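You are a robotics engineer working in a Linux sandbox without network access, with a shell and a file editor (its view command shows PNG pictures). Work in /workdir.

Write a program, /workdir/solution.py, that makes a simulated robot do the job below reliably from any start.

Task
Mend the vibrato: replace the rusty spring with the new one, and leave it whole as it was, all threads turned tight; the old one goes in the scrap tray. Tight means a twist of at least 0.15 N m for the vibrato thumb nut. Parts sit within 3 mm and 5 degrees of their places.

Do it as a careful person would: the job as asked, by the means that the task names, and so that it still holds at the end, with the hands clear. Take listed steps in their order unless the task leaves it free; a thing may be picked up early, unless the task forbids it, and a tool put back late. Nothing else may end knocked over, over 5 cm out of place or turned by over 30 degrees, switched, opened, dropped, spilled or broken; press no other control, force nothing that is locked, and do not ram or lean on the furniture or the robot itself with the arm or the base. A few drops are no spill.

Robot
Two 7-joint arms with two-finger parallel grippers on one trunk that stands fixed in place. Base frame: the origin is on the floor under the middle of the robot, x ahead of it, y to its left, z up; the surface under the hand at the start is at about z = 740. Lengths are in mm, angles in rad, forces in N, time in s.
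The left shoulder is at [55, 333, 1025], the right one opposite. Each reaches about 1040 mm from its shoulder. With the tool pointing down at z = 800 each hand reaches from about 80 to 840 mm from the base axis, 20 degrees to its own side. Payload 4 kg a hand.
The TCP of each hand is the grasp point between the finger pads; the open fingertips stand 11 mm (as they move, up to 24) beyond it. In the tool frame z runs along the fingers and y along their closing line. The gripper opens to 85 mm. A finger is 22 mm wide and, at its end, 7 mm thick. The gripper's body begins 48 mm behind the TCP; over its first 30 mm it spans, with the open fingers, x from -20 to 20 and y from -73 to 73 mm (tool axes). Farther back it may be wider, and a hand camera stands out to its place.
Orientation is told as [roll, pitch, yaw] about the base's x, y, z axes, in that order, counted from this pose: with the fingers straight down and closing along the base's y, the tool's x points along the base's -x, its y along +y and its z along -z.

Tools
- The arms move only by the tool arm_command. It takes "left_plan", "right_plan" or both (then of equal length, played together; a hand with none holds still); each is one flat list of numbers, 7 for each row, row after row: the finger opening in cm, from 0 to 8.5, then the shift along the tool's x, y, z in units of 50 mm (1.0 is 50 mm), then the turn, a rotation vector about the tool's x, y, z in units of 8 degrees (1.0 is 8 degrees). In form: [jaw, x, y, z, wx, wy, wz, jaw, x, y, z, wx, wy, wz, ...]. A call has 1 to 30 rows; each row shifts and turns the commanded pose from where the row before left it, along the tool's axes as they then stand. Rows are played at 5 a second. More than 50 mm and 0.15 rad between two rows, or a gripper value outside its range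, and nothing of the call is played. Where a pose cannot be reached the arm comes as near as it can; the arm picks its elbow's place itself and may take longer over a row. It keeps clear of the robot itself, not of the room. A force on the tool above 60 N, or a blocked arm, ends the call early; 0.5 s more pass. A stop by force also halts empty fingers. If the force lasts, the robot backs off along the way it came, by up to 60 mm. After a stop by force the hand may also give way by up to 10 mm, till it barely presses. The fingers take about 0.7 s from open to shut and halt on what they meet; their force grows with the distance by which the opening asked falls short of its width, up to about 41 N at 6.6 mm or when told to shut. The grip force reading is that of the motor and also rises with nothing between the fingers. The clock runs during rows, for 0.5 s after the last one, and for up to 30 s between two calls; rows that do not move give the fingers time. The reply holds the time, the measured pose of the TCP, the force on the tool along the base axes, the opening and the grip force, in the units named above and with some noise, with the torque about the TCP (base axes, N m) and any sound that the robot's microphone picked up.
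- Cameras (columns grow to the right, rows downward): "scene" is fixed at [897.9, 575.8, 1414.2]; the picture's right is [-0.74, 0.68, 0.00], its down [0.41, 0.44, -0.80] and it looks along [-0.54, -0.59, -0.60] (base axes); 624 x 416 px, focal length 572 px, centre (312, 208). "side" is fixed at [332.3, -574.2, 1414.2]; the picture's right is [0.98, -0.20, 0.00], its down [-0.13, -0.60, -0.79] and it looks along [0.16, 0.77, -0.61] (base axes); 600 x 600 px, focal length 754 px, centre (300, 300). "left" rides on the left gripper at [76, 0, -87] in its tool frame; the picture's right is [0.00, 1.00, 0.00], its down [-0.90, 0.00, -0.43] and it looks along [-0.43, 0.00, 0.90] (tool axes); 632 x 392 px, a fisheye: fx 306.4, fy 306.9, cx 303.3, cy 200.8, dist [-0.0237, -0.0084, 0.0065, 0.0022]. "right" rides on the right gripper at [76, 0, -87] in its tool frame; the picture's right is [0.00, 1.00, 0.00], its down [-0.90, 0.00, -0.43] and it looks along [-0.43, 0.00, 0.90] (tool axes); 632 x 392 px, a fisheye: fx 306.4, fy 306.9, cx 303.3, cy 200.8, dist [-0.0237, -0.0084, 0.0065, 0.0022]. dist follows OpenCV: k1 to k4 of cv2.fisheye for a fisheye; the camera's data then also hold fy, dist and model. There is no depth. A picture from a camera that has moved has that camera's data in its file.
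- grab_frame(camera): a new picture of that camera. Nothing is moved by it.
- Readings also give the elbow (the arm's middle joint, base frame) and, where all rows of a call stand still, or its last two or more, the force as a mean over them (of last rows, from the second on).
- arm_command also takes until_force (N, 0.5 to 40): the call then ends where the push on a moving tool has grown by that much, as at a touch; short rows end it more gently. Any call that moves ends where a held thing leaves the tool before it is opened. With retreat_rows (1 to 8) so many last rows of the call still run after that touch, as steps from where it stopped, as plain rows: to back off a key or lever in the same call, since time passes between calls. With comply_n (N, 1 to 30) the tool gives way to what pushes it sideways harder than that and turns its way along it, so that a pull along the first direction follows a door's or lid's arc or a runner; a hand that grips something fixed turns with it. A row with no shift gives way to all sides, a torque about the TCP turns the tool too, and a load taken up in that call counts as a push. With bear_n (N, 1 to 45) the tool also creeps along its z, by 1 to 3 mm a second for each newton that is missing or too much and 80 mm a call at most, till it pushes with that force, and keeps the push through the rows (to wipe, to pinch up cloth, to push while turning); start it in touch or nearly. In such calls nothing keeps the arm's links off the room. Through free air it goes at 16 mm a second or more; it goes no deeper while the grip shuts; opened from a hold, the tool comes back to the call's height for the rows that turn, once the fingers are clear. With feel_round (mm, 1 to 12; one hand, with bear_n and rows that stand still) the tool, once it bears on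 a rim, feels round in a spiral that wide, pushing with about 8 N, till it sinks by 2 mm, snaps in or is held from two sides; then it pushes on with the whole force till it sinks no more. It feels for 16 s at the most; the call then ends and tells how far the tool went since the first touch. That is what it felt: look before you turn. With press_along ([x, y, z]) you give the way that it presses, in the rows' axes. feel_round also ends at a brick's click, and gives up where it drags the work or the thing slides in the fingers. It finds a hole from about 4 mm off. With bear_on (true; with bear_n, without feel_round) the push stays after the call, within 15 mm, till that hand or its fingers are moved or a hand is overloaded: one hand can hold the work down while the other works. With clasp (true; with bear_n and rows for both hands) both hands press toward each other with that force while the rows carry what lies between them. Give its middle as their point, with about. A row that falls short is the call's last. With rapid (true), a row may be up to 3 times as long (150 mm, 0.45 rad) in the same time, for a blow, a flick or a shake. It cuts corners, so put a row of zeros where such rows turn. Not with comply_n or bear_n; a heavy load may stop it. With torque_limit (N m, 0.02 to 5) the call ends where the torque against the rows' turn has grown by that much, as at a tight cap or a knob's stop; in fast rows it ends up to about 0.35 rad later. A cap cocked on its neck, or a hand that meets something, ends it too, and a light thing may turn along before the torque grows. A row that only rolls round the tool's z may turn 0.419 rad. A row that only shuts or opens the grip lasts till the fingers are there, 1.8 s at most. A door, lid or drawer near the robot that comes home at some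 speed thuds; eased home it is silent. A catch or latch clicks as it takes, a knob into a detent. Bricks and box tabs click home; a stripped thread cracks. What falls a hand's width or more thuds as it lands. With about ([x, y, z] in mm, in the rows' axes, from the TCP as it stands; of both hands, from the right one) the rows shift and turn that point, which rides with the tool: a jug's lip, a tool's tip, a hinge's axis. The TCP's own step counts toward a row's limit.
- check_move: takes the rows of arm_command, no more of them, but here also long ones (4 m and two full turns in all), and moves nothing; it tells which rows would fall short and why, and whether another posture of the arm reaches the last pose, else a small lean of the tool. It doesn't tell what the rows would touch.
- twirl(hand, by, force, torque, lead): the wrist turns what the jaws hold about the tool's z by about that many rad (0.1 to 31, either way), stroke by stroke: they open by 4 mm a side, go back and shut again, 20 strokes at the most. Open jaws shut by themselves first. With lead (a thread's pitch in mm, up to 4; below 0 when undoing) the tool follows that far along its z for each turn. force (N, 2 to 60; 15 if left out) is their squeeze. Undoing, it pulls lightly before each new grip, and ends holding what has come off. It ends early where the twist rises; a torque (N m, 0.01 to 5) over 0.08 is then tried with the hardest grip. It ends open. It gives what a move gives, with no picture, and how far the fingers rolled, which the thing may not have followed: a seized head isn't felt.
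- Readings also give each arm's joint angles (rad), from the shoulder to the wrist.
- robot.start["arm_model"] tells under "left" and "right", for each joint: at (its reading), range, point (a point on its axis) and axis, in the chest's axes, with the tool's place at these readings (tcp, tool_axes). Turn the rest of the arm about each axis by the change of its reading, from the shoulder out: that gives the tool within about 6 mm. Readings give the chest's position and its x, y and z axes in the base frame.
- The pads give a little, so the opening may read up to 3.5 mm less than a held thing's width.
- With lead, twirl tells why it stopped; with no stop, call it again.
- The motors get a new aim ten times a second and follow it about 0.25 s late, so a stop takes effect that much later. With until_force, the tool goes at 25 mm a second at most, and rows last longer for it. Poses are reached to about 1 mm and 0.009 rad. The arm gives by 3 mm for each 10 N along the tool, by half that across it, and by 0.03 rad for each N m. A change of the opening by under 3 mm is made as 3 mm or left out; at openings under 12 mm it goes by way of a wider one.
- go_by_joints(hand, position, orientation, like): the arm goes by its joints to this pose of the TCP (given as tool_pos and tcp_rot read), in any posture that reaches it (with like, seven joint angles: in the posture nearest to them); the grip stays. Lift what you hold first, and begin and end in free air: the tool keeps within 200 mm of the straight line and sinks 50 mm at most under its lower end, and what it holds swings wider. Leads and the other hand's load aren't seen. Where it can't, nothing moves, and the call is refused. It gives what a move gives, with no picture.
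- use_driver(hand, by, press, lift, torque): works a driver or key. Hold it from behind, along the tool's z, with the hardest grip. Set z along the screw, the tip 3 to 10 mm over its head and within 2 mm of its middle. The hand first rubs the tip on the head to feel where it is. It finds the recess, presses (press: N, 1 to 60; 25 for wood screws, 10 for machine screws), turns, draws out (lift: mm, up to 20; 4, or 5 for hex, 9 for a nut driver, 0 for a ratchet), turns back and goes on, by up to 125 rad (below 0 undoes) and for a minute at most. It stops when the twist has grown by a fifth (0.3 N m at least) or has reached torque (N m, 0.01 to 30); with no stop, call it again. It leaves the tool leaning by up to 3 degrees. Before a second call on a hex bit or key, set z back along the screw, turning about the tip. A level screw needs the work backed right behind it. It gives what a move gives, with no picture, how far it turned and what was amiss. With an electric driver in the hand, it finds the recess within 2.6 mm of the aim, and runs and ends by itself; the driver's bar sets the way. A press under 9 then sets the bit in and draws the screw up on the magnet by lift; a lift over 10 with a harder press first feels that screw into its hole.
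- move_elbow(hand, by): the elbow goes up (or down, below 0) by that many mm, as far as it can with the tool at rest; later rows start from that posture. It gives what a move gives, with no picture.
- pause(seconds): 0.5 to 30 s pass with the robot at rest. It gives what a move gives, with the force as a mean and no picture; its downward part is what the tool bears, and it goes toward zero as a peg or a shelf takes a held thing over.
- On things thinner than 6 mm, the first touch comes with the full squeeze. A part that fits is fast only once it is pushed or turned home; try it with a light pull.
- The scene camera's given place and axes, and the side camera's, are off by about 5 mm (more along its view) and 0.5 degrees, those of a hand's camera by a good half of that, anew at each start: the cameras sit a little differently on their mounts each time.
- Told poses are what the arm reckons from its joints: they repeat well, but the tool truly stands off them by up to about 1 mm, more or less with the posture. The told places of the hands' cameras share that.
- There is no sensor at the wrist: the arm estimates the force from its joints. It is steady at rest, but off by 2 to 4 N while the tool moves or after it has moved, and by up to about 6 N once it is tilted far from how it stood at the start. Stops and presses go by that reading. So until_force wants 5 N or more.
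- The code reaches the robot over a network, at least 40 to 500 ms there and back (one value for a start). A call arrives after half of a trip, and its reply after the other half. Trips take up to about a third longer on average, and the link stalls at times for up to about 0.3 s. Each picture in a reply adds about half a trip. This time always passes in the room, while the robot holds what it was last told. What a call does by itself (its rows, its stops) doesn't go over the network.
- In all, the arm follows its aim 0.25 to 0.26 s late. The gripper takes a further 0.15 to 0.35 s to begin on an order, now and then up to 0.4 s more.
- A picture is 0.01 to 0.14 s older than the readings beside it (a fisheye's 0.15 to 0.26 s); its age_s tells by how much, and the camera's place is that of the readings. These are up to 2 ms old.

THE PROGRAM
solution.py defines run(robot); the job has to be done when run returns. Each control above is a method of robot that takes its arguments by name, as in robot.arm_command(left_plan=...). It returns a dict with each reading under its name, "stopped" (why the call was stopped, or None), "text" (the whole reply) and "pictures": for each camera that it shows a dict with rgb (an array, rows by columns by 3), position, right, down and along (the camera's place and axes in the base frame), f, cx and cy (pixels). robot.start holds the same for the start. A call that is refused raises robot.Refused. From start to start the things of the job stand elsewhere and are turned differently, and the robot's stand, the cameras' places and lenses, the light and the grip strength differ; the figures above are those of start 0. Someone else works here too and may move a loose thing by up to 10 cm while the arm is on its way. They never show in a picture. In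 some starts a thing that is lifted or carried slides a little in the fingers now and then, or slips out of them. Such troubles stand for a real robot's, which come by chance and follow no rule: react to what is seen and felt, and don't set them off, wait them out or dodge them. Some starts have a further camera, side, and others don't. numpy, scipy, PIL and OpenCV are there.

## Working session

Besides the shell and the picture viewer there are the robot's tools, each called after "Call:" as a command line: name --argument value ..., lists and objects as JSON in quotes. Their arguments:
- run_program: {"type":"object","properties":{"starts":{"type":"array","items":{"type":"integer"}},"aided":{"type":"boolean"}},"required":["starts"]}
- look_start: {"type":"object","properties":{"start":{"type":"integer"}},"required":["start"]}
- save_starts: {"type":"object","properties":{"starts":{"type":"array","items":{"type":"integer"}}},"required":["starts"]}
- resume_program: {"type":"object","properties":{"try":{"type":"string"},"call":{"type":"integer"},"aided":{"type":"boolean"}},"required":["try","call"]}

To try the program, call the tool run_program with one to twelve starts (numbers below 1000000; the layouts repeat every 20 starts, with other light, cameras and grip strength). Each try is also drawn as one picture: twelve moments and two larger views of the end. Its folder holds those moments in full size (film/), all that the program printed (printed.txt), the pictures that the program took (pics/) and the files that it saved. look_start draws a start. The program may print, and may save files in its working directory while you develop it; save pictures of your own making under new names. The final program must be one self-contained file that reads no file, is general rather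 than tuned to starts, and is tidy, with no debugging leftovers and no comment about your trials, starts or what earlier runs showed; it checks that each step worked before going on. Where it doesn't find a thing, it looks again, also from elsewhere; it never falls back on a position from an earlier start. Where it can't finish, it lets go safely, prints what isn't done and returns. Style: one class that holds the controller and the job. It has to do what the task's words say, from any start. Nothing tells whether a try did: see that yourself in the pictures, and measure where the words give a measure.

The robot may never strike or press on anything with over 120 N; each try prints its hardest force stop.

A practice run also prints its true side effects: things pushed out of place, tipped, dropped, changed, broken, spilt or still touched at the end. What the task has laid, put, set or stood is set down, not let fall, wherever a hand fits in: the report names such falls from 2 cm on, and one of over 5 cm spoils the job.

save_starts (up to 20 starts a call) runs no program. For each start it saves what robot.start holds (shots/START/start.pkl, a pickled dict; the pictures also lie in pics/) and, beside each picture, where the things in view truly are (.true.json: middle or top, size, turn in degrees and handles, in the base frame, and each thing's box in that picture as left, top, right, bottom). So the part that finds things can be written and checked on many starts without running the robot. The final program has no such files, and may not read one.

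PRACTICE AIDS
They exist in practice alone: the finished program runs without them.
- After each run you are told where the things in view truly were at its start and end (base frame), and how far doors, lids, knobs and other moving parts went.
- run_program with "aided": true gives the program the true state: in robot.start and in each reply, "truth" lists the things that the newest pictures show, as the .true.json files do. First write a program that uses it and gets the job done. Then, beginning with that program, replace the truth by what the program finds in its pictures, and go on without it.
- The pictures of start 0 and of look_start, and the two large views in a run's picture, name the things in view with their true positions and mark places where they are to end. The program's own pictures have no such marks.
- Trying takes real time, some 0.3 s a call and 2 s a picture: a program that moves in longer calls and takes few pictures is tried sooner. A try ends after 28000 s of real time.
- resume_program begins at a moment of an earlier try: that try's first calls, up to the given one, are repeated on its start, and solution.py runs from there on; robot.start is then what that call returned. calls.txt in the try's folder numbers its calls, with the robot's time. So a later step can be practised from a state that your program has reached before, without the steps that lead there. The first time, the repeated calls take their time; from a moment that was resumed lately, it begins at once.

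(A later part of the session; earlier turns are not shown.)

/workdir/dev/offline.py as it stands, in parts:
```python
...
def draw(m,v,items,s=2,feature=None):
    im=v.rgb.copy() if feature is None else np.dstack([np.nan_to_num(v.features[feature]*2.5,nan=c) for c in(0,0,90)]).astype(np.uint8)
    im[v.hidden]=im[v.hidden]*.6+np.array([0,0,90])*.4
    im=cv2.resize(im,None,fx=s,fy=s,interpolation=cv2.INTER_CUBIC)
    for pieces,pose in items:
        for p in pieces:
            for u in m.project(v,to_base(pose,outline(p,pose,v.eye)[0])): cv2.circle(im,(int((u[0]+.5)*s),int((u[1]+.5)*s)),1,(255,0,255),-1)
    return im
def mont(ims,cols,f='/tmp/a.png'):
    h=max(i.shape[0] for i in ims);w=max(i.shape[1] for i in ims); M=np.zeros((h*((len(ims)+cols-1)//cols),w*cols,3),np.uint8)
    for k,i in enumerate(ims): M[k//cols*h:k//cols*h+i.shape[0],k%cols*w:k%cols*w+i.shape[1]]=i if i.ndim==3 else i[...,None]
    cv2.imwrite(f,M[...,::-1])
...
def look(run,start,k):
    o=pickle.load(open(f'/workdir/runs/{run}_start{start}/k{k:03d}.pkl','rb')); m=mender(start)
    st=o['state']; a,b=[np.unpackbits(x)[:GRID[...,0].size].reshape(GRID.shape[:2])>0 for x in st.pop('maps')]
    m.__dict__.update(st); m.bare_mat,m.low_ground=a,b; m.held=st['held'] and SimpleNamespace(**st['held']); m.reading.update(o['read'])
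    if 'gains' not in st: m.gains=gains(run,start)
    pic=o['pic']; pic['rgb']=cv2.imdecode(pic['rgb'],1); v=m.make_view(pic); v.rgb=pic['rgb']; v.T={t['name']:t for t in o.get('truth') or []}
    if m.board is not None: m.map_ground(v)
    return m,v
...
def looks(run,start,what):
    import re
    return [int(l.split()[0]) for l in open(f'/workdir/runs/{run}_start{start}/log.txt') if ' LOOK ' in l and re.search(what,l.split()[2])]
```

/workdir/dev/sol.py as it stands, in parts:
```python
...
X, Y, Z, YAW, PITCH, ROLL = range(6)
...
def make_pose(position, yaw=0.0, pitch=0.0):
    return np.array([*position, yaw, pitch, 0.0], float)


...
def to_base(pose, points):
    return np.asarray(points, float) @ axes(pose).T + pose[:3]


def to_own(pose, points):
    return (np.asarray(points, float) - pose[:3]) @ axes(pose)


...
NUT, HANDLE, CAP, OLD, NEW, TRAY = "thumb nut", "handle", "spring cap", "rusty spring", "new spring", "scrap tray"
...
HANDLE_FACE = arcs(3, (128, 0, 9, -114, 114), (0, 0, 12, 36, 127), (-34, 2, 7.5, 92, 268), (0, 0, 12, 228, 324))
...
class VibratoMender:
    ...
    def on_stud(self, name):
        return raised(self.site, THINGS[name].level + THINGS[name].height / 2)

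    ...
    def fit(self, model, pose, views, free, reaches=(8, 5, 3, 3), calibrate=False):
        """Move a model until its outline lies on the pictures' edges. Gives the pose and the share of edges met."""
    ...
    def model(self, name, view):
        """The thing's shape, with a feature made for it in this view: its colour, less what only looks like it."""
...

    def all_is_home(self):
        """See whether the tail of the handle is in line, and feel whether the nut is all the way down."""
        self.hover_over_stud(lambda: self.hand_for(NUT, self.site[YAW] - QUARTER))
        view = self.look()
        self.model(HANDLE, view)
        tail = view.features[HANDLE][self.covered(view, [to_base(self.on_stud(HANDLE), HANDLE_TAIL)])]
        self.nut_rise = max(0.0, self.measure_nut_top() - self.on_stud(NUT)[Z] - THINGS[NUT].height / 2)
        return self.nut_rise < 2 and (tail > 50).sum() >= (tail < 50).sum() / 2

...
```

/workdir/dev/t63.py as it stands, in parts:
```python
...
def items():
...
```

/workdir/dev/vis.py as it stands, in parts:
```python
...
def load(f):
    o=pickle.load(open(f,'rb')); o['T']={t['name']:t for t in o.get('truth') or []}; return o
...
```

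```bash
cd /workdir/runs; for d in 028_* 029_* 034_* 035_* 036_*; do python - "$d" <<'EOF'
import sys,re
d=sys.argv[1]; out=[]; cur=[]
for l in open(d+'/log.txt'):
    if '> lower goal' in l:
        g=re.search(r'goal \[\S+ \S+ (\S+) .*touch (\S+)',l); cur.append(None if g[2]=='None' else round(float(g[2])-float(g[1])-5,1))
    if 'check_vibrato' in l: cur=[]
    if '> feel_way_home new' in l: out.append((cur,l.split('offset')[1].strip(),'ok' if 'True' in l else 'NO')); cur=[]
if any(len(o[0])>1 for o in out): print(d,out)
EOF
done | cut -c1-220
```

```text
028_start2000 [([7.4, 3.4], '[-1.31  0.7   3.6 ]', 'NO'), ([3.9, 0.3], '[-0.4   1.49  0.3 ]', 'ok')]
028_start2001 [([4.1, 0.2], '[-1.78  1.46  0.2 ]', 'ok')]
028_start2002 [([3.9, 0.0], '[1.04 0.88 0.  ]', 'ok')]
028_start2003 [([4.1, 0.3], '[-0.15  1.64  0.3 ]', 'ok')]
028_start2004 [([3.9, -0.2], '[-0.62  0.22 -0.2 ]', 'ok')]
028_start2006 [([4.0, 0.1], '[ 1.55 -0.46  0.1 ]', 'ok')]
028_start2007 [([7.0], '[-3.15 -0.37  6.8 ]', 'NO'), ([3.7, 0.1], '[0.45 0.89 0.1 ]', 'ok')]
028_start2008 [([3.8, 0.1], '[-0.27 -0.74  0.1 ]', 'ok')]
028_start2010 [([3.9, -0.1], '[-0.92  2.56 -0.1 ]', 'ok')]
028_start2011 [([3.7, 0.0], '[-0.51  1.65  0.  ]', 'ok')]
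029_start2001 [([3.8, 0.0], '[-1.29 -0.01  0.  ]', 'ok')]
029_start2012 [([3.8, 0.1], '[0.59 0.49 0.1 ]', 'ok')]
029_start2013 [([3.8, 0.1], '[0.43 0.51 0.1 ]', 'ok')]
029_start2015 [([4.2, 0.2], '[-1.03  1.31  0.2 ]', 'ok')]
029_start2016 [([4.2, 0.1], '[2.33 1.42 0.1 ]', 'ok')]
029_start2017 [([3.8, -0.1], '[-1.49  1.36 -0.1 ]', 'ok')]
029_start2018 [([3.9, -0.2], '[-0.56  2.48 -0.2 ]', 'ok')]
029_start2019 [([3.8, -0.1], '[-0.01  0.45 -0.1 ]', 'ok')]
029_start2023 [([4.0, -0.1], '[ 0.03  0.45 -0.1 ]', 'ok')]
029_start2025 [([3.9, 0.0], '[1.03 2.64 0.  ]', 'ok')]
034_start3009 [([3.8, 0.0], '[-0.19  0.28  0.  ]', 'ok')]
034_start3010 [([4.0, 0.0], '[-0.97  2.21  0.  ]', 'ok')]
034_start3019 [([3.8, -0.1], '[-0.85 -2.19 -0.1 ]', 'ok')]
035_start2026 [([4.3, 0.1], '[2.05 0.33 0.1 ]', 'ok')]
035_start2027 [([4.0, 0.1], '[-0.13  0.06  0.11]', 'ok')]
035_start2028 [([10.6, 6.7], '[-2.47  1.24  6.5 ]', 'NO'), ([3.8, 0.0], '[-1.09  0.7  -0.  ]', 'ok')]
035_start2029 [([3.7, 0.1], '[-1.02  2.18  0.1 ]', 'ok')]
035_start2030 [([3.7, -0.1], '[-0.64  1.62 -0.1 ]', 'ok')]
035_start2031 [([4.3, 0.2], '[-0.44 -0.48  0.2 ]', 'ok')]
035_start2032 [([4.2, 0.1], '[0.58 2.05 0.1 ]', 'ok')]
035_start2033 [([5.6, 1.9], '[-1.02  1.3   1.6 ]', 'NO'), ([3.6, -0.2], '[ 0.46  0.69 -0.19]', 'ok')]
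035_start2035 [([4.1, 0.2], '[-0.44  0.72  0.2 ]', 'ok')]
035_start2036 [([4.1, -0.1], '[-1.38  0.03 -0.1 ]', 'ok')]
035_start3002 [([3.6, 0.6], '[-0.94  1.68  0.6 ]', 'ok')]
036_start2037 [([3.8, -0.2], '[-0.83 -0.72 -0.2 ]', 'ok')]
036_start2039 [([3.9, 0.0], '[-1.28  1.91  0.  ]', 'ok')]
036_start2040 [([4.0, 0.0], '[-1.04  1.27 -0.  ]', 'ok')]
036_start2041 [([4.0, -0.1], '[ 0.76  2.11 -0.1 ]', 'ok')]
036_start2042 [([4.0, 0.3], '[-1.61  1.68  0.3 ]', 'ok')]
036_start2043 [([4.0], '[-3.33 -0.11  3.8 ]', 'NO'), ([4.1, 0.1], '[1.13 1.42 0.1 ]', 'ok')]
036_start2044 [([3.8, -0.2], '[ 0.67  2.18 -0.2 ]', 'ok')]
036_start2047 [([4.0, -0.1], '[ 1.11 -0.27 -0.1 ]', 'ok')]
036_start2048 [([3.6, -0.2], '[-0.9   0.15 -0.2 ]', 'ok')]
```

```bash
cd /workdir/dev; cp sol.py sol_final1.py; cp sol.py ../solution.py; python -m py_compile ../solution.py; grep -nE 'open\(|pickle|truth|import |print\(' ../solution.py; md5sum ../solution.py
```

```text
10:from collections import Counter
11:from itertools import product
12:from types import SimpleNamespace
14:import cv2
15:import numpy as np
16:from scipy.spatial.transform import Rotation
1400:                print(f"Trying again: {trouble}.")
1418:        print("The handle is not home, so it is put on anew.")
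1431:            print(f"Could not lay the part aside: {trouble}.")
1455:            print("The vibrato is mended.")
1457:            print(f"Stopped: {trouble}. Not done: {'; '.join(step[0] for step in steps)}.")
23e26b2cba3b2aebb44af02343d67af4  ../solution.py
```

Call:
run_program --starts '[4012,4013,4014,4015,4016,4017,4018,4019,4020,4021,4022,4023]'

```text
start 4012: the program ran to its end; ended at 558 s after 221 calls; force stops 0; side effects: none; picture: runs/037_start4012/film.png
truly, at the start (base frame, mm): spring middle [573.0, -104.0, 766.0], turned -144.0 degrees; spring cap middle [420.0, 5.0, 818.0], turned -90.0 degrees; vibrato handle middle [420.0, 53.0, 824.0], turned -90.0 degrees; vibrato thumb nut middle [420.0, 5.0, 833.0], turned -90.0 degrees; rusty spring middle [420.0, 5.0, 802.0], turned -90.0 degrees; scrap tray top [407.0, -170.0, 757.0], turned -171.0 degrees; spring vibrato middle [446.0, 10.0, 793.0], turned -90.0 degrees; vibrato work board middle [426.0, 35.0, 750.0], turned -90.0 degrees; red scrap dish middle [407.0, -170.0, 766.0], turned -171.0 degrees; flannel middle [715.0, 334.0, 760.0], its own corners [[710.0, 436.0, 741.0], [649.0, 326.0, 742.0], [720.0, 209.0, 754.0], [785.0, 430.0, 741.0]], 30% lying open; vibrato leaflet middle [771.0, -143.0, 873.0], turned -82.0 degrees
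truly, at the end (base frame, mm): spring middle [423.0, 6.0, 802.0], turned -161.0 degrees; spring cap middle [422.0, 5.0, 818.0], turned -87.0 degrees; vibrato handle middle [422.0, 53.0, 824.0], turned -90.0 degrees; vibrato thumb nut middle [422.0, 5.0, 833.0], turned 175.0 degrees; rusty spring middle [408.0, -169.0, 770.0], turned -81.0 degrees; scrap tray top [407.0, -170.0, 757.0], turned -171.0 degrees; spring vibrato middle [448.0, 11.0, 793.0], turned -89.0 degrees; vibrato work board middle [426.0, 35.0, 750.0], turned -90.0 degrees; red scrap dish middle [407.0, -170.0, 766.0], turned -171.0 degrees; flannel middle [715.0, 334.0, 760.0], its own corners [[710.0, 436.0, 741.0], [649.0, 326.0, 742.0], [720.0, 209.0, 754.0], [785.0, 430.0, 741.0]], 30% lying open; vibrato leaflet middle [771.0, -143.0, 873.0], turned -82.0 degrees
The vibrato is mended.

start 4013: the program ran to its end; ended at 656 s after 226 calls; force stops 0; side effects: none; picture: runs/037_start4013/film.png
truly, at the start (base frame, mm): spring middle [521.0, -195.0, 766.0], turned 137.0 degrees; spring cap middle [420.0, -45.0, 818.0], turned -90.0 degrees; vibrato handle middle [420.0, 3.0, 824.0], turned -90.0 degrees; vibrato thumb nut middle [420.0, -45.0, 833.0], turned -90.0 degrees; rusty spring middle [420.0, -45.0, 802.0], turned -90.0 degrees; scrap tray top [393.0, -210.0, 757.0], turned 162.0 degrees; spring vibrato middle [446.0, -40.0, 793.0], turned -90.0 degrees; vibrato work board middle [426.0, -15.0, 750.0], turned -90.0 degrees; red scrap dish middle [393.0, -210.0, 766.0], turned 162.0 degrees; vibrato leaflet middle [720.0, -201.0, 873.0], turned -82.0 degrees; flannel middle [715.0, 284.0, 760.0], its own corners [[710.0, 386.0, 741.0], [649.0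, 276.0, 742.0], [720.0, 159.0, 754.0], [785.0, 380.0, 741.0]], 30% lying open
truly, at the end (base frame, mm): spring middle [416.0, -42.0, 802.0], turned 135.0 degrees; spring cap middle [416.0, -42.0, 818.0], turned -91.0 degrees; vibrato handle middle [418.0, 4.0, 824.0], turned -91.0 degrees; vibrato thumb nut middle [417.0, -43.0, 833.0], turned 81.0 degrees; rusty spring middle [392.0, -210.0, 770.0], turned -108.0 degrees; scrap tray top [393.0, -210.0, 757.0], turned 162.0 degrees; spring vibrato middle [443.0, -38.0, 793.0], turned -91.0 degrees; vibrato work board middle [426.0, -15.0, 750.0], turned -90.0 degrees; red scrap dish middle [393.0, -210.0, 766.0], turned 162.0 degrees; flannel middle [715.0, 284.0, 760.0], its own corners [[710.0, 386.0, 741.0], [649.0, 276.0, 742.0], [720.0, 159.0, 754.0], [785.0, 380.0, 741.0]], 30% lying open; vibrato leaflet middle [720.0, -201.0, 873.0], turned -82.0 degrees; care kit work board middle [466.0, -185.0, 576.0], turned -90.0 degrees
Trying again: the new spring is not where it was a moment ago.
The vibrato is mended.

start 4014: the program ran to its end; ended at 538 s after 223 calls; force stops 0; side effects: none; picture: runs/037_start4014/film.png
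truly, at the start (base frame, mm): spring middle [486.0, -210.0, 766.0], turned 123.0 degrees; spring cap middle [470.0, 5.0, 818.0], turned -90.0 degrees; vibrato handle middle [470.0, 53.0, 824.0], turned -90.0 degrees; vibrato thumb nut middle [470.0, 5.0, 833.0], turned -90.0 degrees; rusty spring middle [470.0, 5.0, 802.0], turned -90.0 degrees; scrap tray top [401.0, -200.0, 757.0], turned -90.0 degrees; spring vibrato middle [496.0, 10.0, 793.0], turned -90.0 degrees; red scrap dish middle [401.0, -200.0, 766.0], turned -90.0 degrees; vibrato work board middle [476.0, 35.0, 750.0], turned -90.0 degrees; flannel middle [765.0, 334.0, 760.0], its own corners [[760.0, 436.0, 741.0], [699.0, 326.0, 742.0], [770.0, 210.0, 754.0], [835.0, 430.0, 741.0]], 30% lying open; vibrato leaflet middle [787.0, -127.0, 873.0], turned -97.0 degrees
truly, at the end (base frame, mm): spring middle [472.0, 3.0, 802.0], turned 123.0 degrees; spring cap middle [472.0, 3.0, 818.0], turned -87.0 degrees; vibrato handle middle [472.0, 51.0, 824.0], turned -90.0 degrees; vibrato thumb nut middle [472.0, 3.0, 833.0], turned 171.0 degrees; rusty spring middle [403.0, -198.0, 770.0], turned -86.0 degrees; scrap tray top [401.0, -200.0, 757.0], turned -90.0 degrees; spring vibrato middle [498.0, 9.0, 793.0], turned -89.0 degrees; vibrato work board middle [476.0, 35.0, 750.0], turned -90.0 degrees; red scrap dish middle [401.0, -200.0, 766.0], turned -90.0 degrees; flannel middle [765.0, 334.0, 760.0], its own corners [[760.0, 436.0, 741.0], [699.0, 326.0, 742.0], [770.0, 210.0, 754.0], [835.0, 430.0, 741.0]], 30% lying open; vibrato leaflet middle [787.0, -127.0, 873.0], turned -97.0 degrees
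The vibrato is mended.

start 4015: the program ran to its end; ended at 568 s after 230 calls; force stops 0; side effects: none; picture: runs/037_start4015/film.png
truly, at the start (base frame, mm): spring middle [454.0, -160.0, 766.0], turned 165.0 degrees; spring cap middle [370.0, 55.0, 818.0], turned -90.0 degrees; vibrato handle middle [370.0, 103.0, 824.0], turned -90.0 degrees; vibrato thumb nut middle [370.0, 55.0, 833.0], turned -90.0 degrees; rusty spring middle [370.0, 55.0, 802.0], turned -90.0 degrees; scrap tray top [301.0, -150.0, 757.0], turned -90.0 degrees; red scrap dish middle [301.0, -150.0, 766.0], turned -90.0 degrees; spring vibrato middle [396.0, 60.0, 793.0], turned -90.0 degrees; vibrato work board middle [376.0, 85.0, 750.0], turned -90.0 degrees; vibrato leaflet middle [680.0, 16.0, 873.0], turned -89.0 degrees
truly, at the end (base frame, mm): spring middle [370.0, 56.0, 802.0], turned 166.0 degrees; spring cap middle [370.0, 55.0, 818.0], turned -180.0 degrees; vibrato handle middle [371.0, 102.0, 824.0], turned -91.0 degrees; vibrato thumb nut middle [370.0, 55.0, 833.0], turned 47.0 degrees; rusty spring middle [301.0, -149.0, 770.0], turned -90.0 degrees; scrap tray top [301.0, -150.0, 757.0], turned -90.0 degrees; spring vibrato middle [396.0, 60.0, 793.0], turned -90.0 degrees; vibrato work board middle [376.0, 85.0, 750.0], turned -90.0 degrees; red scrap dish middle [301.0, -150.0, 766.0], turned -90.0 degrees; vibrato leaflet middle [680.0, 16.0, 873.0], turned -89.0 degrees; flannel middle [665.0, 383.0, 760.0], its own corners [[660.0, 486.0, 741.0], [599.0, 376.0, 742.0], [670.0, 259.0, 754.0], [735.0, 480.0, 741.0]], 30% lying open
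Trying again: the spring cap is not where it was a moment ago.
The vibrato is mended.

start 4016: the program ran to its end; ended at 604 s after 236 calls; force stops 0; side effects: none; picture: runs/037_start4016/film.png
truly, at the start (base frame, mm): spring middle [580.0, -152.0, 766.0], turned -53.0 degrees; spring cap middle [470.0, 105.0, 818.0], turned -90.0 degrees; vibrato handle middle [470.0, 153.0, 824.0], turned -90.0 degrees; vibrato thumb nut middle [470.0, 105.0, 833.0], turned -90.0 degrees; rusty spring middle [470.0, 105.0, 802.0], turned -90.0 degrees; scrap tray top [488.0, -90.0, 757.0], turned 96.0 degrees; red scrap dish middle [488.0, -90.0, 766.0], turned 96.0 degrees; spring vibrato middle [496.0, 110.0, 793.0], turned -90.0 degrees; vibrato work board middle [476.0, 135.0, 750.0], turned -90.0 degrees; vibrato leaflet middle [759.0, 55.0, 873.0], turned -88.0 degrees; flannel middle [765.0, 434.0, 760.0], its own corners [[760.0, 536.0, 741.0], [699.0, 426.0, 742.0], [770.0, 310.0, 754.0], [835.0, 530.0, 741.0]], 30% lying open
truly, at the end (base frame, mm): spring middle [465.0, 103.0, 802.0], turned 53.0 degrees; spring cap middle [465.0, 102.0, 818.0], turned -90.0 degrees; vibrato handle middle [463.0, 150.0, 824.0], turned -88.0 degrees; vibrato thumb nut middle [466.0, 103.0, 833.0], turned 47.0 degrees; rusty spring middle [487.0, -90.0, 770.0], turned -84.0 degrees; scrap tray top [488.0, -90.0, 757.0], turned 96.0 degrees; spring vibrato middle [492.0, 108.0, 793.0], turned -89.0 degrees; vibrato work board middle [476.0, 135.0, 750.0], turned -90.0 degrees; red scrap dish middle [488.0, -90.0, 766.0], turned 96.0 degrees; vibrato leaflet middle [759.0, 55.0, 873.0], turned -88.0 degrees; flannel middle [765.0, 434.0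, 760.0], its own corners [[760.0, 536.0, 741.0], [699.0, 426.0, 742.0], [770.0, 310.0, 754.0], [835.0, 530.0, 741.0]], 30% lying open
Trying again: the new spring is not where it was a moment ago.
The vibrato is mended.

start 4017: the program ran to its end; ended at 631 s after 243 calls; force stops 0; side effects: none; picture: runs/037_start4017/film.png
truly, at the start (base frame, mm): spring middle [407.0, -217.0, 766.0], turned 77.0 degrees; spring cap middle [370.0, 5.0, 818.0], turned -90.0 degrees; vibrato handle middle [370.0, 53.0, 824.0], turned -90.0 degrees; vibrato thumb nut middle [370.0, 5.0, 833.0], turned -90.0 degrees; rusty spring middle [370.0, 5.0, 802.0], turned -90.0 degrees; scrap tray top [518.0, -151.0, 757.0], turned -95.0 degrees; spring vibrato middle [396.0, 10.0, 793.0], turned -90.0 degrees; vibrato work board middle [376.0, 35.0, 750.0], turned -90.0 degrees; red scrap dish middle [518.0, -151.0, 766.0], turned -95.0 degrees; vibrato leaflet middle [707.0, -65.0, 873.0], turned -92.0 degrees; flannel middle [665.0, 333.0, 760.0], its own corners [[660.0, 436.0, 741.0], [599.0, 326.0, 742.0], [670.0, 209.0, 754.0], [735.0, 430.0, 741.0]], 30% lying open
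truly, at the end (base frame, mm): spring middle [367.0, 7.0, 802.0], turned 77.0 degrees; spring cap middle [367.0, 7.0, 818.0], turned -67.0 degrees; vibrato handle middle [368.0, 54.0, 824.0], turned -91.0 degrees; vibrato thumb nut middle [367.0, 7.0, 833.0], turned 44.0 degrees; rusty spring middle [518.0, -151.0, 770.0], turned -95.0 degrees; scrap tray top [518.0, -151.0, 757.0], turned -95.0 degrees; spring vibrato middle [393.0, 12.0, 793.0], turned -91.0 degrees; vibrato work board middle [376.0, 35.0, 750.0], turned -90.0 degrees; red scrap dish middle [518.0, -151.0, 766.0], turned -95.0 degrees; flannel middle [665.0, 333.0, 760.0], its own corners [[660.0, 436.0, 741.0], [599.0, 326.0, 742.0], [670.0, 209.0, 754.0], [735.0, 430.0, 741.0]], 30% lying open; vibrato leaflet middle [707.0, -65.0, 873.0], turned -92.0 degrees
Trying again: the handle slipped out of the fingers.
Trying again: the handle slipped out of the fingers.
The vibrato is mended.

start 4018: the program ran to its end; ended at 589 s after 232 calls; force stops 0; side effects: none; picture: runs/037_start4018/film.png
truly, at the start (base frame, mm): spring middle [539.0, -152.0, 753.0], turned 150.0 degrees; spring cap middle [370.0, 5.0, 818.0], turned -90.0 degrees; vibrato handle middle [370.0, 53.0, 824.0], turned -90.0 degrees; vibrato thumb nut middle [370.0, 5.0, 833.0], turned -90.0 degrees; rusty spring middle [370.0, 5.0, 802.0], turned -90.0 degrees; scrap tray top [371.0, -186.0, 757.0], turned 82.0 degrees; red scrap dish middle [371.0, -186.0, 766.0], turned 82.0 degrees; spring vibrato middle [396.0, 10.0, 793.0], turned -90.0 degrees; vibrato leaflet middle [703.0, -20.0, 873.0], turned -86.0 degrees; vibrato work board middle [376.0, 35.0, 750.0], turned -90.0 degrees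; flannel middle [665.0, 333.0, 760.0], its own corners [[660.0, 436.0, 741.0], [599.0, 326.0, 742.0], [670.0, 209.0, 754.0], [735.0, 430.0, 741.0]], 30% lying open
truly, at the end (base frame, mm): spring middle [372.0, 5.0, 802.0], turned 151.0 degrees; spring cap middle [371.0, 5.0, 818.0], turned -92.0 degrees; vibrato handle middle [371.0, 52.0, 824.0], turned -90.0 degrees; vibrato thumb nut middle [371.0, 5.0, 833.0], turned 68.0 degrees; rusty spring middle [374.0, -186.0, 770.0], turned -98.0 degrees; scrap tray top [371.0, -186.0, 757.0], turned 82.0 degrees; spring vibrato middle [397.0, 10.0, 793.0], turned -90.0 degrees; vibrato work board middle [376.0, 35.0, 750.0], turned -90.0 degrees; red scrap dish middle [371.0, -186.0, 766.0], turned 82.0 degrees; flannel middle [665.0, 333.0, 760.0], its own corners [[660.0, 436.0, 741.0], [599.0, 326.0, 742.0], [670.0, 209.0, 754.0], [735.0, 430.0, 741.0]], 30% lying open; vibrato leaflet middle [703.0, -20.0, 873.0], turned -86.0 degrees
The vibrato is mended.

start 4019: the program ran to its end; ended at 582 s after 234 calls; force stops 0; side effects: none; picture: runs/037_start4019/film.png
truly, at the start (base frame, mm): spring middle [663.0, 18.0, 766.0], turned -123.0 degrees; spring cap middle [520.0, 105.0, 818.0], turned -90.0 degrees; vibrato handle middle [520.0, 153.0, 824.0], turned -90.0 degrees; vibrato thumb nut middle [520.0, 105.0, 833.0], turned -90.0 degrees; rusty spring middle [520.0, 105.0, 802.0], turned -90.0 degrees; scrap tray top [509.0, -92.0, 757.0], turned -63.0 degrees; red scrap dish middle [509.0, -92.0, 766.0], turned -63.0 degrees; spring vibrato middle [546.0, 110.0, 793.0], turned -90.0 degrees; vibrato work board middle [526.0, 135.0, 750.0], turned -90.0 degrees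; flannel middle [815.0, 434.0, 760.0], its own corners [[810.0, 536.0, 741.0], [749.0, 426.0, 742.0], [820.0, 310.0, 754.0], [885.0, 530.0, 741.0]], 30% lying open
truly, at the end (base frame, mm): spring middle [518.0, 108.0, 802.0], turned 134.0 degrees; spring cap middle [518.0, 109.0, 818.0], turned -93.0 degrees; vibrato handle middle [521.0, 155.0, 824.0], turned -93.0 degrees; vibrato thumb nut middle [518.0, 108.0, 833.0], turned -6.0 degrees; rusty spring middle [509.0, -92.0, 770.0], turned -62.0 degrees; scrap tray top [509.0, -92.0, 757.0], turned -63.0 degrees; spring vibrato middle [544.0, 112.0, 793.0], turned -91.0 degrees; vibrato work board middle [526.0, 135.0, 750.0], turned -90.0 degrees; red scrap dish middle [509.0, -92.0, 766.0], turned -63.0 degrees; flannel middle [815.0, 434.0, 760.0], its own corners [[810.0, 536.0, 741.0], [749.0, 426.0, 742.0], [820.0, 310.0, 754.0], [885.0, 530.0, 741.0]], 30% lying open; vibrato leaflet middle [844.0, -35.0, 873.0], turned -97.0 degrees
Trying again: the new spring slipped out of the fingers.
The vibrato is mended.

start 4020: the program ran to its end; ended at 627 s after 221 calls; force stops 0; side effects: none; picture: runs/037_start4020/film.png
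truly, at the start (base frame, mm): spring middle [482.0, -58.0, 766.0], turned 78.0 degrees; spring cap middle [420.0, 155.0, 818.0], turned -90.0 degrees; vibrato handle middle [420.0, 203.0, 824.0], turned -90.0 degrees; vibrato thumb nut middle [420.0, 155.0, 833.0], turned -90.0 degrees; rusty spring middle [420.0, 155.0, 802.0], turned -90.0 degrees; scrap tray top [351.0, -50.0, 757.0], turned -90.0 degrees; red scrap dish middle [351.0, -50.0, 766.0], turned -90.0 degrees; spring vibrato middle [446.0, 160.0, 793.0], turned -90.0 degrees; flannel middle [715.0, 483.0, 760.0], its own corners [[710.0, 586.0, 741.0], [649.0, 476.0, 742.0], [720.0, 359.0, 754.0], [785.0, 580.0, 741.0]], 30% lying open; vibrato work board middle [426.0, 185.0, 750.0], turned -90.0 degrees; vibrato leaflet middle [735.0, 41.0, 873.0], turned -84.0 degrees
truly, at the end (base frame, mm): spring middle [418.0, 151.0, 802.0], turned 78.0 degrees; spring cap middle [417.0, 152.0, 818.0], turned -89.0 degrees; vibrato handle middle [417.0, 199.0, 824.0], turned -90.0 degrees; vibrato thumb nut middle [418.0, 152.0, 833.0], turned 52.0 degrees; rusty spring middle [349.0, -50.0, 770.0], turned -90.0 degrees; scrap tray top [351.0, -50.0, 757.0], turned -90.0 degrees; spring vibrato middle [444.0, 157.0, 793.0], turned -89.0 degrees; vibrato work board middle [426.0, 185.0, 750.0], turned -90.0 degrees; red scrap dish middle [351.0, -50.0, 766.0], turned -90.0 degrees; vibrato leaflet middle [735.0, 41.0, 873.0], turned -84.0 degrees; flannel middle [715.0, 483.0, 760.0], its own corners [[710.0, 586.0, 741.0], [649.0, 476.0, 742.0], [720.0, 359.0, 754.0], [785.0, 580.0, 741.0]], 30% lying open
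The vibrato is mended.

start 4021: the program ran to its end; ended at 615 s after 230 calls; force stops 0; side effects: none; picture: runs/037_start4021/film.png
truly, at the start (base frame, mm): spring middle [368.0, -131.0, 766.0], turned 97.0 degrees; spring cap middle [370.0, 5.0, 818.0], turned -90.0 degrees; vibrato handle middle [370.0, 53.0, 824.0], turned -90.0 degrees; vibrato thumb nut middle [370.0, 5.0, 833.0], turned -90.0 degrees; rusty spring middle [370.0, 5.0, 802.0], turned -90.0 degrees; scrap tray top [273.0, 18.0, 757.0], turned 98.0 degrees; flannel middle [665.0, 333.0, 760.0], its own corners [[660.0, 436.0, 741.0], [599.0, 326.0, 742.0], [670.0, 209.0, 754.0], [735.0, 430.0, 741.0]], 30% lying open; spring vibrato middle [396.0, 10.0, 793.0], turned -90.0 degrees; vibrato work board middle [376.0, 35.0, 750.0], turned -90.0 degrees; vibrato leaflet middle [706.0, -83.0, 873.0], turned -82.0 degrees; red scrap dish middle [273.0, 18.0, 766.0], turned 98.0 degrees
truly, at the end (base frame, mm): spring middle [374.0, 4.0, 802.0], turned 81.0 degrees; spring cap middle [374.0, 5.0, 818.0], turned -89.0 degrees; vibrato handle middle [374.0, 52.0, 824.0], turned -90.0 degrees; vibrato thumb nut middle [374.0, 5.0, 833.0], turned 30.0 degrees; rusty spring middle [274.0, 18.0, 770.0], turned -81.0 degrees; scrap tray top [273.0, 18.0, 757.0], turned 98.0 degrees; spring vibrato middle [400.0, 10.0, 793.0], turned -90.0 degrees; vibrato work board middle [376.0, 35.0, 750.0], turned -90.0 degrees; red scrap dish middle [273.0, 18.0, 766.0], turned 98.0 degrees; flannel middle [665.0, 333.0, 760.0], its own corners [[660.0, 436.0, 741.0], [599.0, 326.0, 742.0], [670.0, 209.0, 754.0], [735.0, 430.0, 741.0]], 30% lying open; vibrato leaflet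 middle [706.0, -83.0, 873.0], turned -82.0 degrees
The vibrato is mended.

start 4022: the program ran to its end; ended at 657 s after 255 calls; force stops 0; side effects: none; picture: runs/037_start4022/film.png
truly, at the start (base frame, mm): spring middle [576.0, -90.0, 766.0], turned -92.0 degrees; spring cap middle [520.0, 155.0, 818.0], turned -90.0 degrees; vibrato handle middle [520.0, 203.0, 824.0], turned -90.0 degrees; vibrato thumb nut middle [520.0, 155.0, 833.0], turned -90.0 degrees; rusty spring middle [520.0, 155.0, 802.0], turned -90.0 degrees; scrap tray top [451.0, -50.0, 757.0], turned -90.0 degrees; red scrap dish middle [451.0, -50.0, 766.0], turned -90.0 degrees; spring vibrato middle [546.0, 160.0, 793.0], turned -90.0 degrees; vibrato work board middle [526.0, 185.0, 750.0], turned -90.0 degrees
truly, at the end (base frame, mm): spring middle [515.0, 157.0, 802.0], turned -93.0 degrees; spring cap middle [514.0, 155.0, 818.0], turned -68.0 degrees; vibrato handle middle [514.0, 203.0, 824.0], turned -91.0 degrees; vibrato thumb nut middle [515.0, 156.0, 833.0], turned 44.0 degrees; rusty spring middle [449.0, -49.0, 770.0], turned -90.0 degrees; scrap tray top [451.0, -50.0, 757.0], turned -90.0 degrees; spring vibrato middle [541.0, 161.0, 793.0], turned -91.0 degrees; vibrato work board middle [526.0, 185.0, 750.0], turned -90.0 degrees; red scrap dish middle [451.0, -50.0, 766.0], turned -90.0 degrees; flannel middle [815.0, 483.0, 760.0], its own corners [[810.0, 586.0, 741.0], [749.0, 476.0, 742.0], [820.0, 359.0, 754.0], [885.0, 580.0, 741.0]], 30% lying open; vibrato leaflet middle [859.0, 89.0, 873.0], turned -89.0 degrees
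Trying again: the tray is not where it was.
Trying again: the spring cap did not sit well in the fingers.
The vibrato is mended.

start 4023: the program ran to its end; ended at 664 s after 250 calls; force stops 0; side effects: none; picture: runs/037_start4023/film.png
truly, at the start (base frame, mm): spring middle [559.0, -93.0, 752.0], turned -86.0 degrees; spring cap middle [370.0, 105.0, 818.0], turned -90.0 degrees; vibrato handle middle [370.0, 153.0, 824.0], turned -90.0 degrees; vibrato thumb nut middle [370.0, 105.0, 833.0], turned -90.0 degrees; rusty spring middle [370.0, 105.0, 802.0], turned -90.0 degrees; scrap tray top [367.0, -112.0, 757.0], turned -51.0 degrees; red scrap dish middle [367.0, -112.0, 766.0], turned -51.0 degrees; flannel middle [665.0, 433.0, 760.0], its own corners [[660.0, 536.0, 741.0], [599.0, 426.0, 742.0], [670.0, 309.0, 754.0], [735.0, 530.0, 741.0]], 30% lying open; spring vibrato middle [396.0, 110.0, 793.0], turned -90.0 degrees; vibrato work board middle [376.0, 135.0, 750.0], turned -90.0 degrees; vibrato leaflet middle [718.0, 81.0, 873.0], turned -97.0 degrees
truly, at the end (base frame, mm): spring middle [369.0, 105.0, 802.0], turned -165.0 degrees; spring cap middle [370.0, 104.0, 818.0], turned -86.0 degrees; vibrato handle middle [370.0, 152.0, 824.0], turned -91.0 degrees; vibrato thumb nut middle [369.0, 104.0, 833.0], turned 50.0 degrees; rusty spring middle [370.0, -111.0, 770.0], turned -51.0 degrees; scrap tray top [367.0, -112.0, 757.0], turned -51.0 degrees; spring vibrato middle [395.0, 109.0, 793.0], turned -90.0 degrees; vibrato work board middle [376.0, 135.0, 750.0], turned -90.0 degrees; red scrap dish middle [367.0, -112.0, 766.0], turned -51.0 degrees; flannel middle [665.0, 433.0, 760.0], its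 own corners [[660.0, 536.0, 741.0], [599.0, 426.0, 742.0], [670.0, 309.0, 754.0], [735.0, 530.0, 741.0]], 30% lying open; vibrato leaflet middle [718.0, 81.0, 873.0], turned -97.0 degrees
The vibrato is mended.
```

```bash
cd /workdir/dev; cat > t64.py <<'EOF'
from offline import *
import re,os
first=True
for r in ('024','025','026','027','034'):
    for d in sorted(glob.glob(f'/workdir/runs/{r}_start*')):
        s=int(d.split('start')[1]); out=[]; on=False
        for l in open(d+'/log.txt'):
            if "DONE ['bring', 'handle', 'put_on']" in l: on=True
            if on and ' LOOK ' in l:
                k=int(l.split()[0]); o=pickle.load(open(f'{d}/k{k:03d}.pkl','rb')); T={t['name']:t for t in o['truth']}
                if 'vibrato handle' in T and 'spring vibrato' in T:
                    h,v=T['vibrato handle'],T['spring vibrato']
                    if first: print(h); first=False
                    own=to_own(make_pose(v['centre'],np.radians(v['yaw']+180)),h['centre'])
                    w=l.split()[2].split('<')[1][:9]
                    out.append('%s %.1f/%.1f'%(w,own[1]-26,h['yaw']-v['yaw']))
        if out: print(r,s,' | '.join(out[:1]+out[-3:]))
EOF
python t64.py | cut -c1-330
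```

```text
(no output)
```

```bash
cd /workdir/dev; grep DONE ../runs/034_start3001/log.txt | tail -6; sed -i "s/if \"DONE \['bring', 'handle', 'put_on'\]\" in l/if 'DONE' in l and \"'handle', 'put_on'\" in l/" t64.py; grep -n "DONE" t64.py;  python t64.py | cut -c1-330 | head -5; python - <<'EOF'
import pickle,glob
o=pickle.load(open(sorted(glob.glob('/workdir/runs/034_start3001/k*.pkl'))[-1],'rb')); print([t for t in o['truth'] if 'handle' in t['name']])
EOF
```

```text
   > insist DONE ['wrapped', 'new spring', 'put_on']
   > insist DONE ['wrapped', 'spring cap', 'put_on']
   > insist DONE ['wrapped', 'handle', 'put_on']
   > insist DONE ['wrapped', 'thumb nut', 'screw_on']
   > insist DONE ['wrapped']
   > insist DONE ['inspect']
8:            if 'DONE' in l and "'handle', 'put_on'" in l: on=True
{'name': 'vibrato handle', 'centre': [468.0, 52.0, 823.0], 'size': [178.0, 24.0, 6.0], 'yaw': -90.0, 'tilt': 1, 'foot_top_z': [819.0, 828.0]}
024 1014 look_at 1.0/0.0 | check_gra 1.0/0.0 | check_vib 1.0/0.0 | check_vib -1.0/-1.0
024 1017 look_at 0.0/0.0 | check_gra 0.0/0.0 | check_vib 0.0/0.0 | check_vib -1.0/-1.0
024 1030 look_at -0.7/0.0 | check_gra -0.7/0.0 | check_vib -0.7/0.0 | check_vib -0.7/0.0
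024 1036 look_at 0.2/0.0 | check_gra 0.2/0.0 | check_vib 0.3/0.0 | check_vib 0.3/0.0
[{'name': 'vibrato handle', 'centre': [369.0, 54.0, 824.0], 'size': [178.0, 24.0, 6.0], 'yaw': -91.0, 'tilt': 0, 'foot_top_z': [821.0, 827.0]}]
```

```bash
cd /workdir/dev; python t64.py | tail -n +2 | sed 's/look_at/L/; s/check_gra/G/g; s/check_vib/V/g; s/all_is_ho/H/; s/pick_up/P/' | cut -c1-90
```

```text
024 1014 L 1.0/0.0 | G 1.0/0.0 | V 1.0/0.0 | V -1.0/-1.0
024 1017 L 0.0/0.0 | G 0.0/0.0 | V 0.0/0.0 | V -1.0/-1.0
024 1030 L -0.7/0.0 | G -0.7/0.0 | V -0.7/0.0 | V -0.7/0.0
024 1036 L 0.2/0.0 | G 0.2/0.0 | V 0.3/0.0 | V 0.3/0.0
024 1037 L -0.7/0.0 | G -0.7/0.0 | V -0.7/0.0 | V -0.7/0.0
024 1039 L -0.8/-1.0 | G -0.8/-1.0 | V -0.7/-1.0 | V -1.7/-1.0
024 1041 L 1.0/1.0 | V 1.0/1.0 | V 0.0/0.0 | V 0.0/0.0
024 1054 L -1.0/0.0 | G -1.0/0.0 | V -1.0/0.0 | V -1.0/-1.0
025 1000 L -0.8/0.0 | G -0.8/0.0 | V -0.8/0.0 | V -0.7/-1.0
025 1001 L 1.0/0.0 | G 1.0/0.0 | V 1.0/0.0 | V 0.7/1.0
025 1002 L 0.0/0.0 | G 0.0/0.0 | V 0.0/0.0 | V 0.0/0.0
025 1003 L -1.0/0.0 | G -1.0/0.0 | V -1.0/0.0 | V 0.0/-1.0
025 1004 L 1.0/1.0 | V -11.5/-14.0 | V -11.5/-14.0 | V -5.8/-8.0
025 1006 L -1.0/0.0 | V -8.3/-10.0 | V -4.1/-5.0 | V -3.4/-5.0
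025 1007 L 0.7/1.0 | G 0.7/1.0 | V 0.7/1.0 | V 0.7/1.0
025 1008 L 0.0/0.0 | V 0.0/0.0 | V -0.7/-1.0 | V 1.3/1.0
025 1011 L 0.0/0.0 | G 0.0/0.0 | V 0.0/0.0 | V 0.0/0.0
025 1037 L 0.2/0.0 | V 0.3/0.0 | V 0.3/0.0 | V 2.3/2.0
026 1004 L 0.3/0.0 | G 0.3/0.0 | V 0.3/0.0 | V -25.0/-32.0
026 1006 L 0.3/0.0 | V -1.0/-2.0 | V -6.7/-8.0 | V -6.7/-8.0
026 1012 L 1.0/1.0 | G 1.0/1.0 | V 1.0/1.0 | V 0.0/1.0
026 1013 L 1.0/1.0 | V 1.0/1.0 | V 1.0/1.0 | V 1.0/0.0
027 1004 L 1.0/0.0 | V 0.0/0.0 | V 1.0/0.0 | H 1.0/0.0
027 1006 L -0.7/0.0 | G -25.3/3.0 | G -24.3/3.0 | G -24.2/3.0
027 1015 L -1.0/0.0 | V -0.3/0.0 | V -0.3/-1.0 | H -0.3/-1.0
027 1016 L 0.0/1.0 | V 0.7/0.0 | V 0.0/-1.0 | H 0.0/-1.0
034 3000 L -0.7/0.0 | V -0.7/-1.0 | V -0.7/-1.0 | H -0.7/-1.0
034 3001 L -1.0/0.0 | V 0.7/1.0 | V 0.7/0.0 | H 0.7/0.0
034 3002 L 1.0/0.0 | look_at 1.0/0.0 | look_at 1.0/0.0 | look_at 0.0/0.0
034 3009 L -1.0/0.0 | V -1.0/0.0 | V -1.0/-1.0 | H -1.0/-1.0
034 3010 L 0.3/0.0 | V 0.3/0.0 | V -0.7/0.0 | H -0.7/0.0
034 3019 L 0.0/0.0 | V 0.7/0.0 | V -0.3/0.0 | H -0.3/0.0
```

```bash
cd /workdir/dev; cat > t65.py <<'EOF'
from offline import *
# handle x and yaw, vibrato x and yaw, as the run reports gave them at the end
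END={3002:(518,-90,544,-89),2026:(465,-90,492,-90),2027:(419,-90,446,-90),2028:(419,-90,446,-89),2029:(420,-90,445,-90),2030:(369,-91,394,-90),2031:(421,-90,447,-90),2032:(412,-88,440,-90),2033:(416,-89,443,-89),2034:(470,-90,496,-89),2035:(369,-91,394,-91),2036:(473,-89,500,-89),
2037:(371,-91,396,-91),2038:(368,-91,394,-90),2039:(521,-90,547,-90),2040:(421,-90,446,-90),2041:(362,-90,389,-90),2042:(521,-90,547,-90),2043:(367,-90,393,-89),2044:(417,-91,443,-91),2045:(368,-90,395,-89),2046:(472,-92,497,-92),2047:(416,-91,441,-90),2048:(423,-90,449,-90)}
E=[];ims=[]
for s,(hx,hy,vx,vy) in END.items():
    r='035' if s<2037 or s==3002 else '036'
    m,v=look(r,s,looks(r,s,'^look<all_is_home')[-1])
    true=-(hx-(vx-26-0.75*(vy+90)))
    home=m.on_stud(HANDLE); model=m.model(HANDLE,v)
    a,sa=m.fit(model,home,[v],(YAW,),(8,5,3,3)); b,sb=m.fit(model,home,[v],(Y,YAW),(8,5,3,3))
    oa,ob=(to_own(home,to_base(p,(48,0,0)))[Y] for p in (a,b))
    print(s,'true %.1f yaw %d | yaw only %.2f (%.2f) | y+yaw %.2f %.1f (%.2f)'%(true,hy-vy,oa,sa,ob,np.degrees(b[YAW]-home[YAW]),sb)); E.append((true,oa,ob))
    if s in (2032,2029): ims+=[draw(m,v,[([HANDLE_FACE],a)],1),draw(m,v,[([HANDLE_FACE],a)],1,HANDLE)]
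E=np.array(E); print(E.mean(0),E.std(0),(E[:,1:]-E[:,:1]).std(0),np.corrcoef(E.T)[0]); mont(ims,2)
EOF
python t65.py
```

```text
3002 true -0.8 yaw -1 | yaw only -0.42 (0.73) | y+yaw 0.63 -1.5 (0.77)
2026 true 1.0 yaw 0 | yaw only 0.42 (0.85) | y+yaw -0.43 1.6 (0.89)
2027 true 1.0 yaw 0 | yaw only -0.06 (0.77) | y+yaw 1.02 -1.4 (0.77)
2028 true 0.2 yaw -1 | yaw only -0.32 (0.79) | y+yaw -1.05 0.5 (0.96)
2029 true -1.0 yaw 0 | yaw only -0.80 (0.97) | y+yaw 0.09 -1.9 (0.77)
2030 true -1.0 yaw -1 | yaw only -1.19 (0.55) | y+yaw -0.08 -2.5 (0.76)
2031 true -0.0 yaw 0 | yaw only -0.22 (0.93) | y+yaw 0.50 -1.0 (0.83)
2032 true 2.0 yaw 2 | yaw only 1.50 (0.88) | y+yaw 0.89 2.6 (1.00)
2033 true 0.2 yaw 0 | yaw only 0.19 (0.79) | y+yaw -0.19 0.7 (0.79)
2034 true -0.8 yaw -1 | yaw only -0.57 (0.64) | y+yaw -1.34 0.2 (0.71)
2035 true -0.2 yaw 0 | yaw only -0.45 (0.52) | y+yaw 1.18 -2.4 (0.74)
2036 true 0.2 yaw 0 | yaw only -0.15 (0.76) | y+yaw -1.28 1.1 (0.90)
2037 true -0.2 yaw 0 | yaw only -0.71 (0.79) | y+yaw -2.09 0.7 (0.83)
2038 true -0.0 yaw -1 | yaw only -0.56 (0.89) | y+yaw 0.26 -1.7 (0.79)
2039 true -0.0 yaw 0 | yaw only -0.81 (0.72) | y+yaw -1.24 -0.5 (0.77)
2040 true -1.0 yaw 0 | yaw only -0.35 (0.81) | y+yaw -1.77 1.3 (0.82)
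2041 true 1.0 yaw 0 | yaw only 0.75 (0.68) | y+yaw 0.58 1.1 (0.68)
2042 true -0.0 yaw 0 | yaw only 0.19 (0.73) | y+yaw -0.77 1.2 (0.77)
2043 true -0.8 yaw -1 | yaw only -0.28 (0.75) | y+yaw -1.14 0.7 (0.90)
2044 true 0.8 yaw 0 | yaw only 0.05 (0.82) | y+yaw -1.63 2.1 (0.96)
2045 true 0.2 yaw -1 | yaw only -0.72 (0.73) | y+yaw -2.15 0.9 (0.89)
2046 true 0.5 yaw 0 | yaw only 0.03 (0.75) | y+yaw -1.26 1.5 (0.75)
2047 true -1.0 yaw -1 | yaw only -0.28 (0.86) | y+yaw 0.45 -1.2 (0.76)
2048 true -0.0 yaw 0 | yaw only -0.16 (0.79) | y+yaw -1.59 1.4 (1.00)
[ 0.02 -0.2  -0.52] [0.76 0.55 1.02] [0.47 1.17] [1.   0.78 0.17]
```

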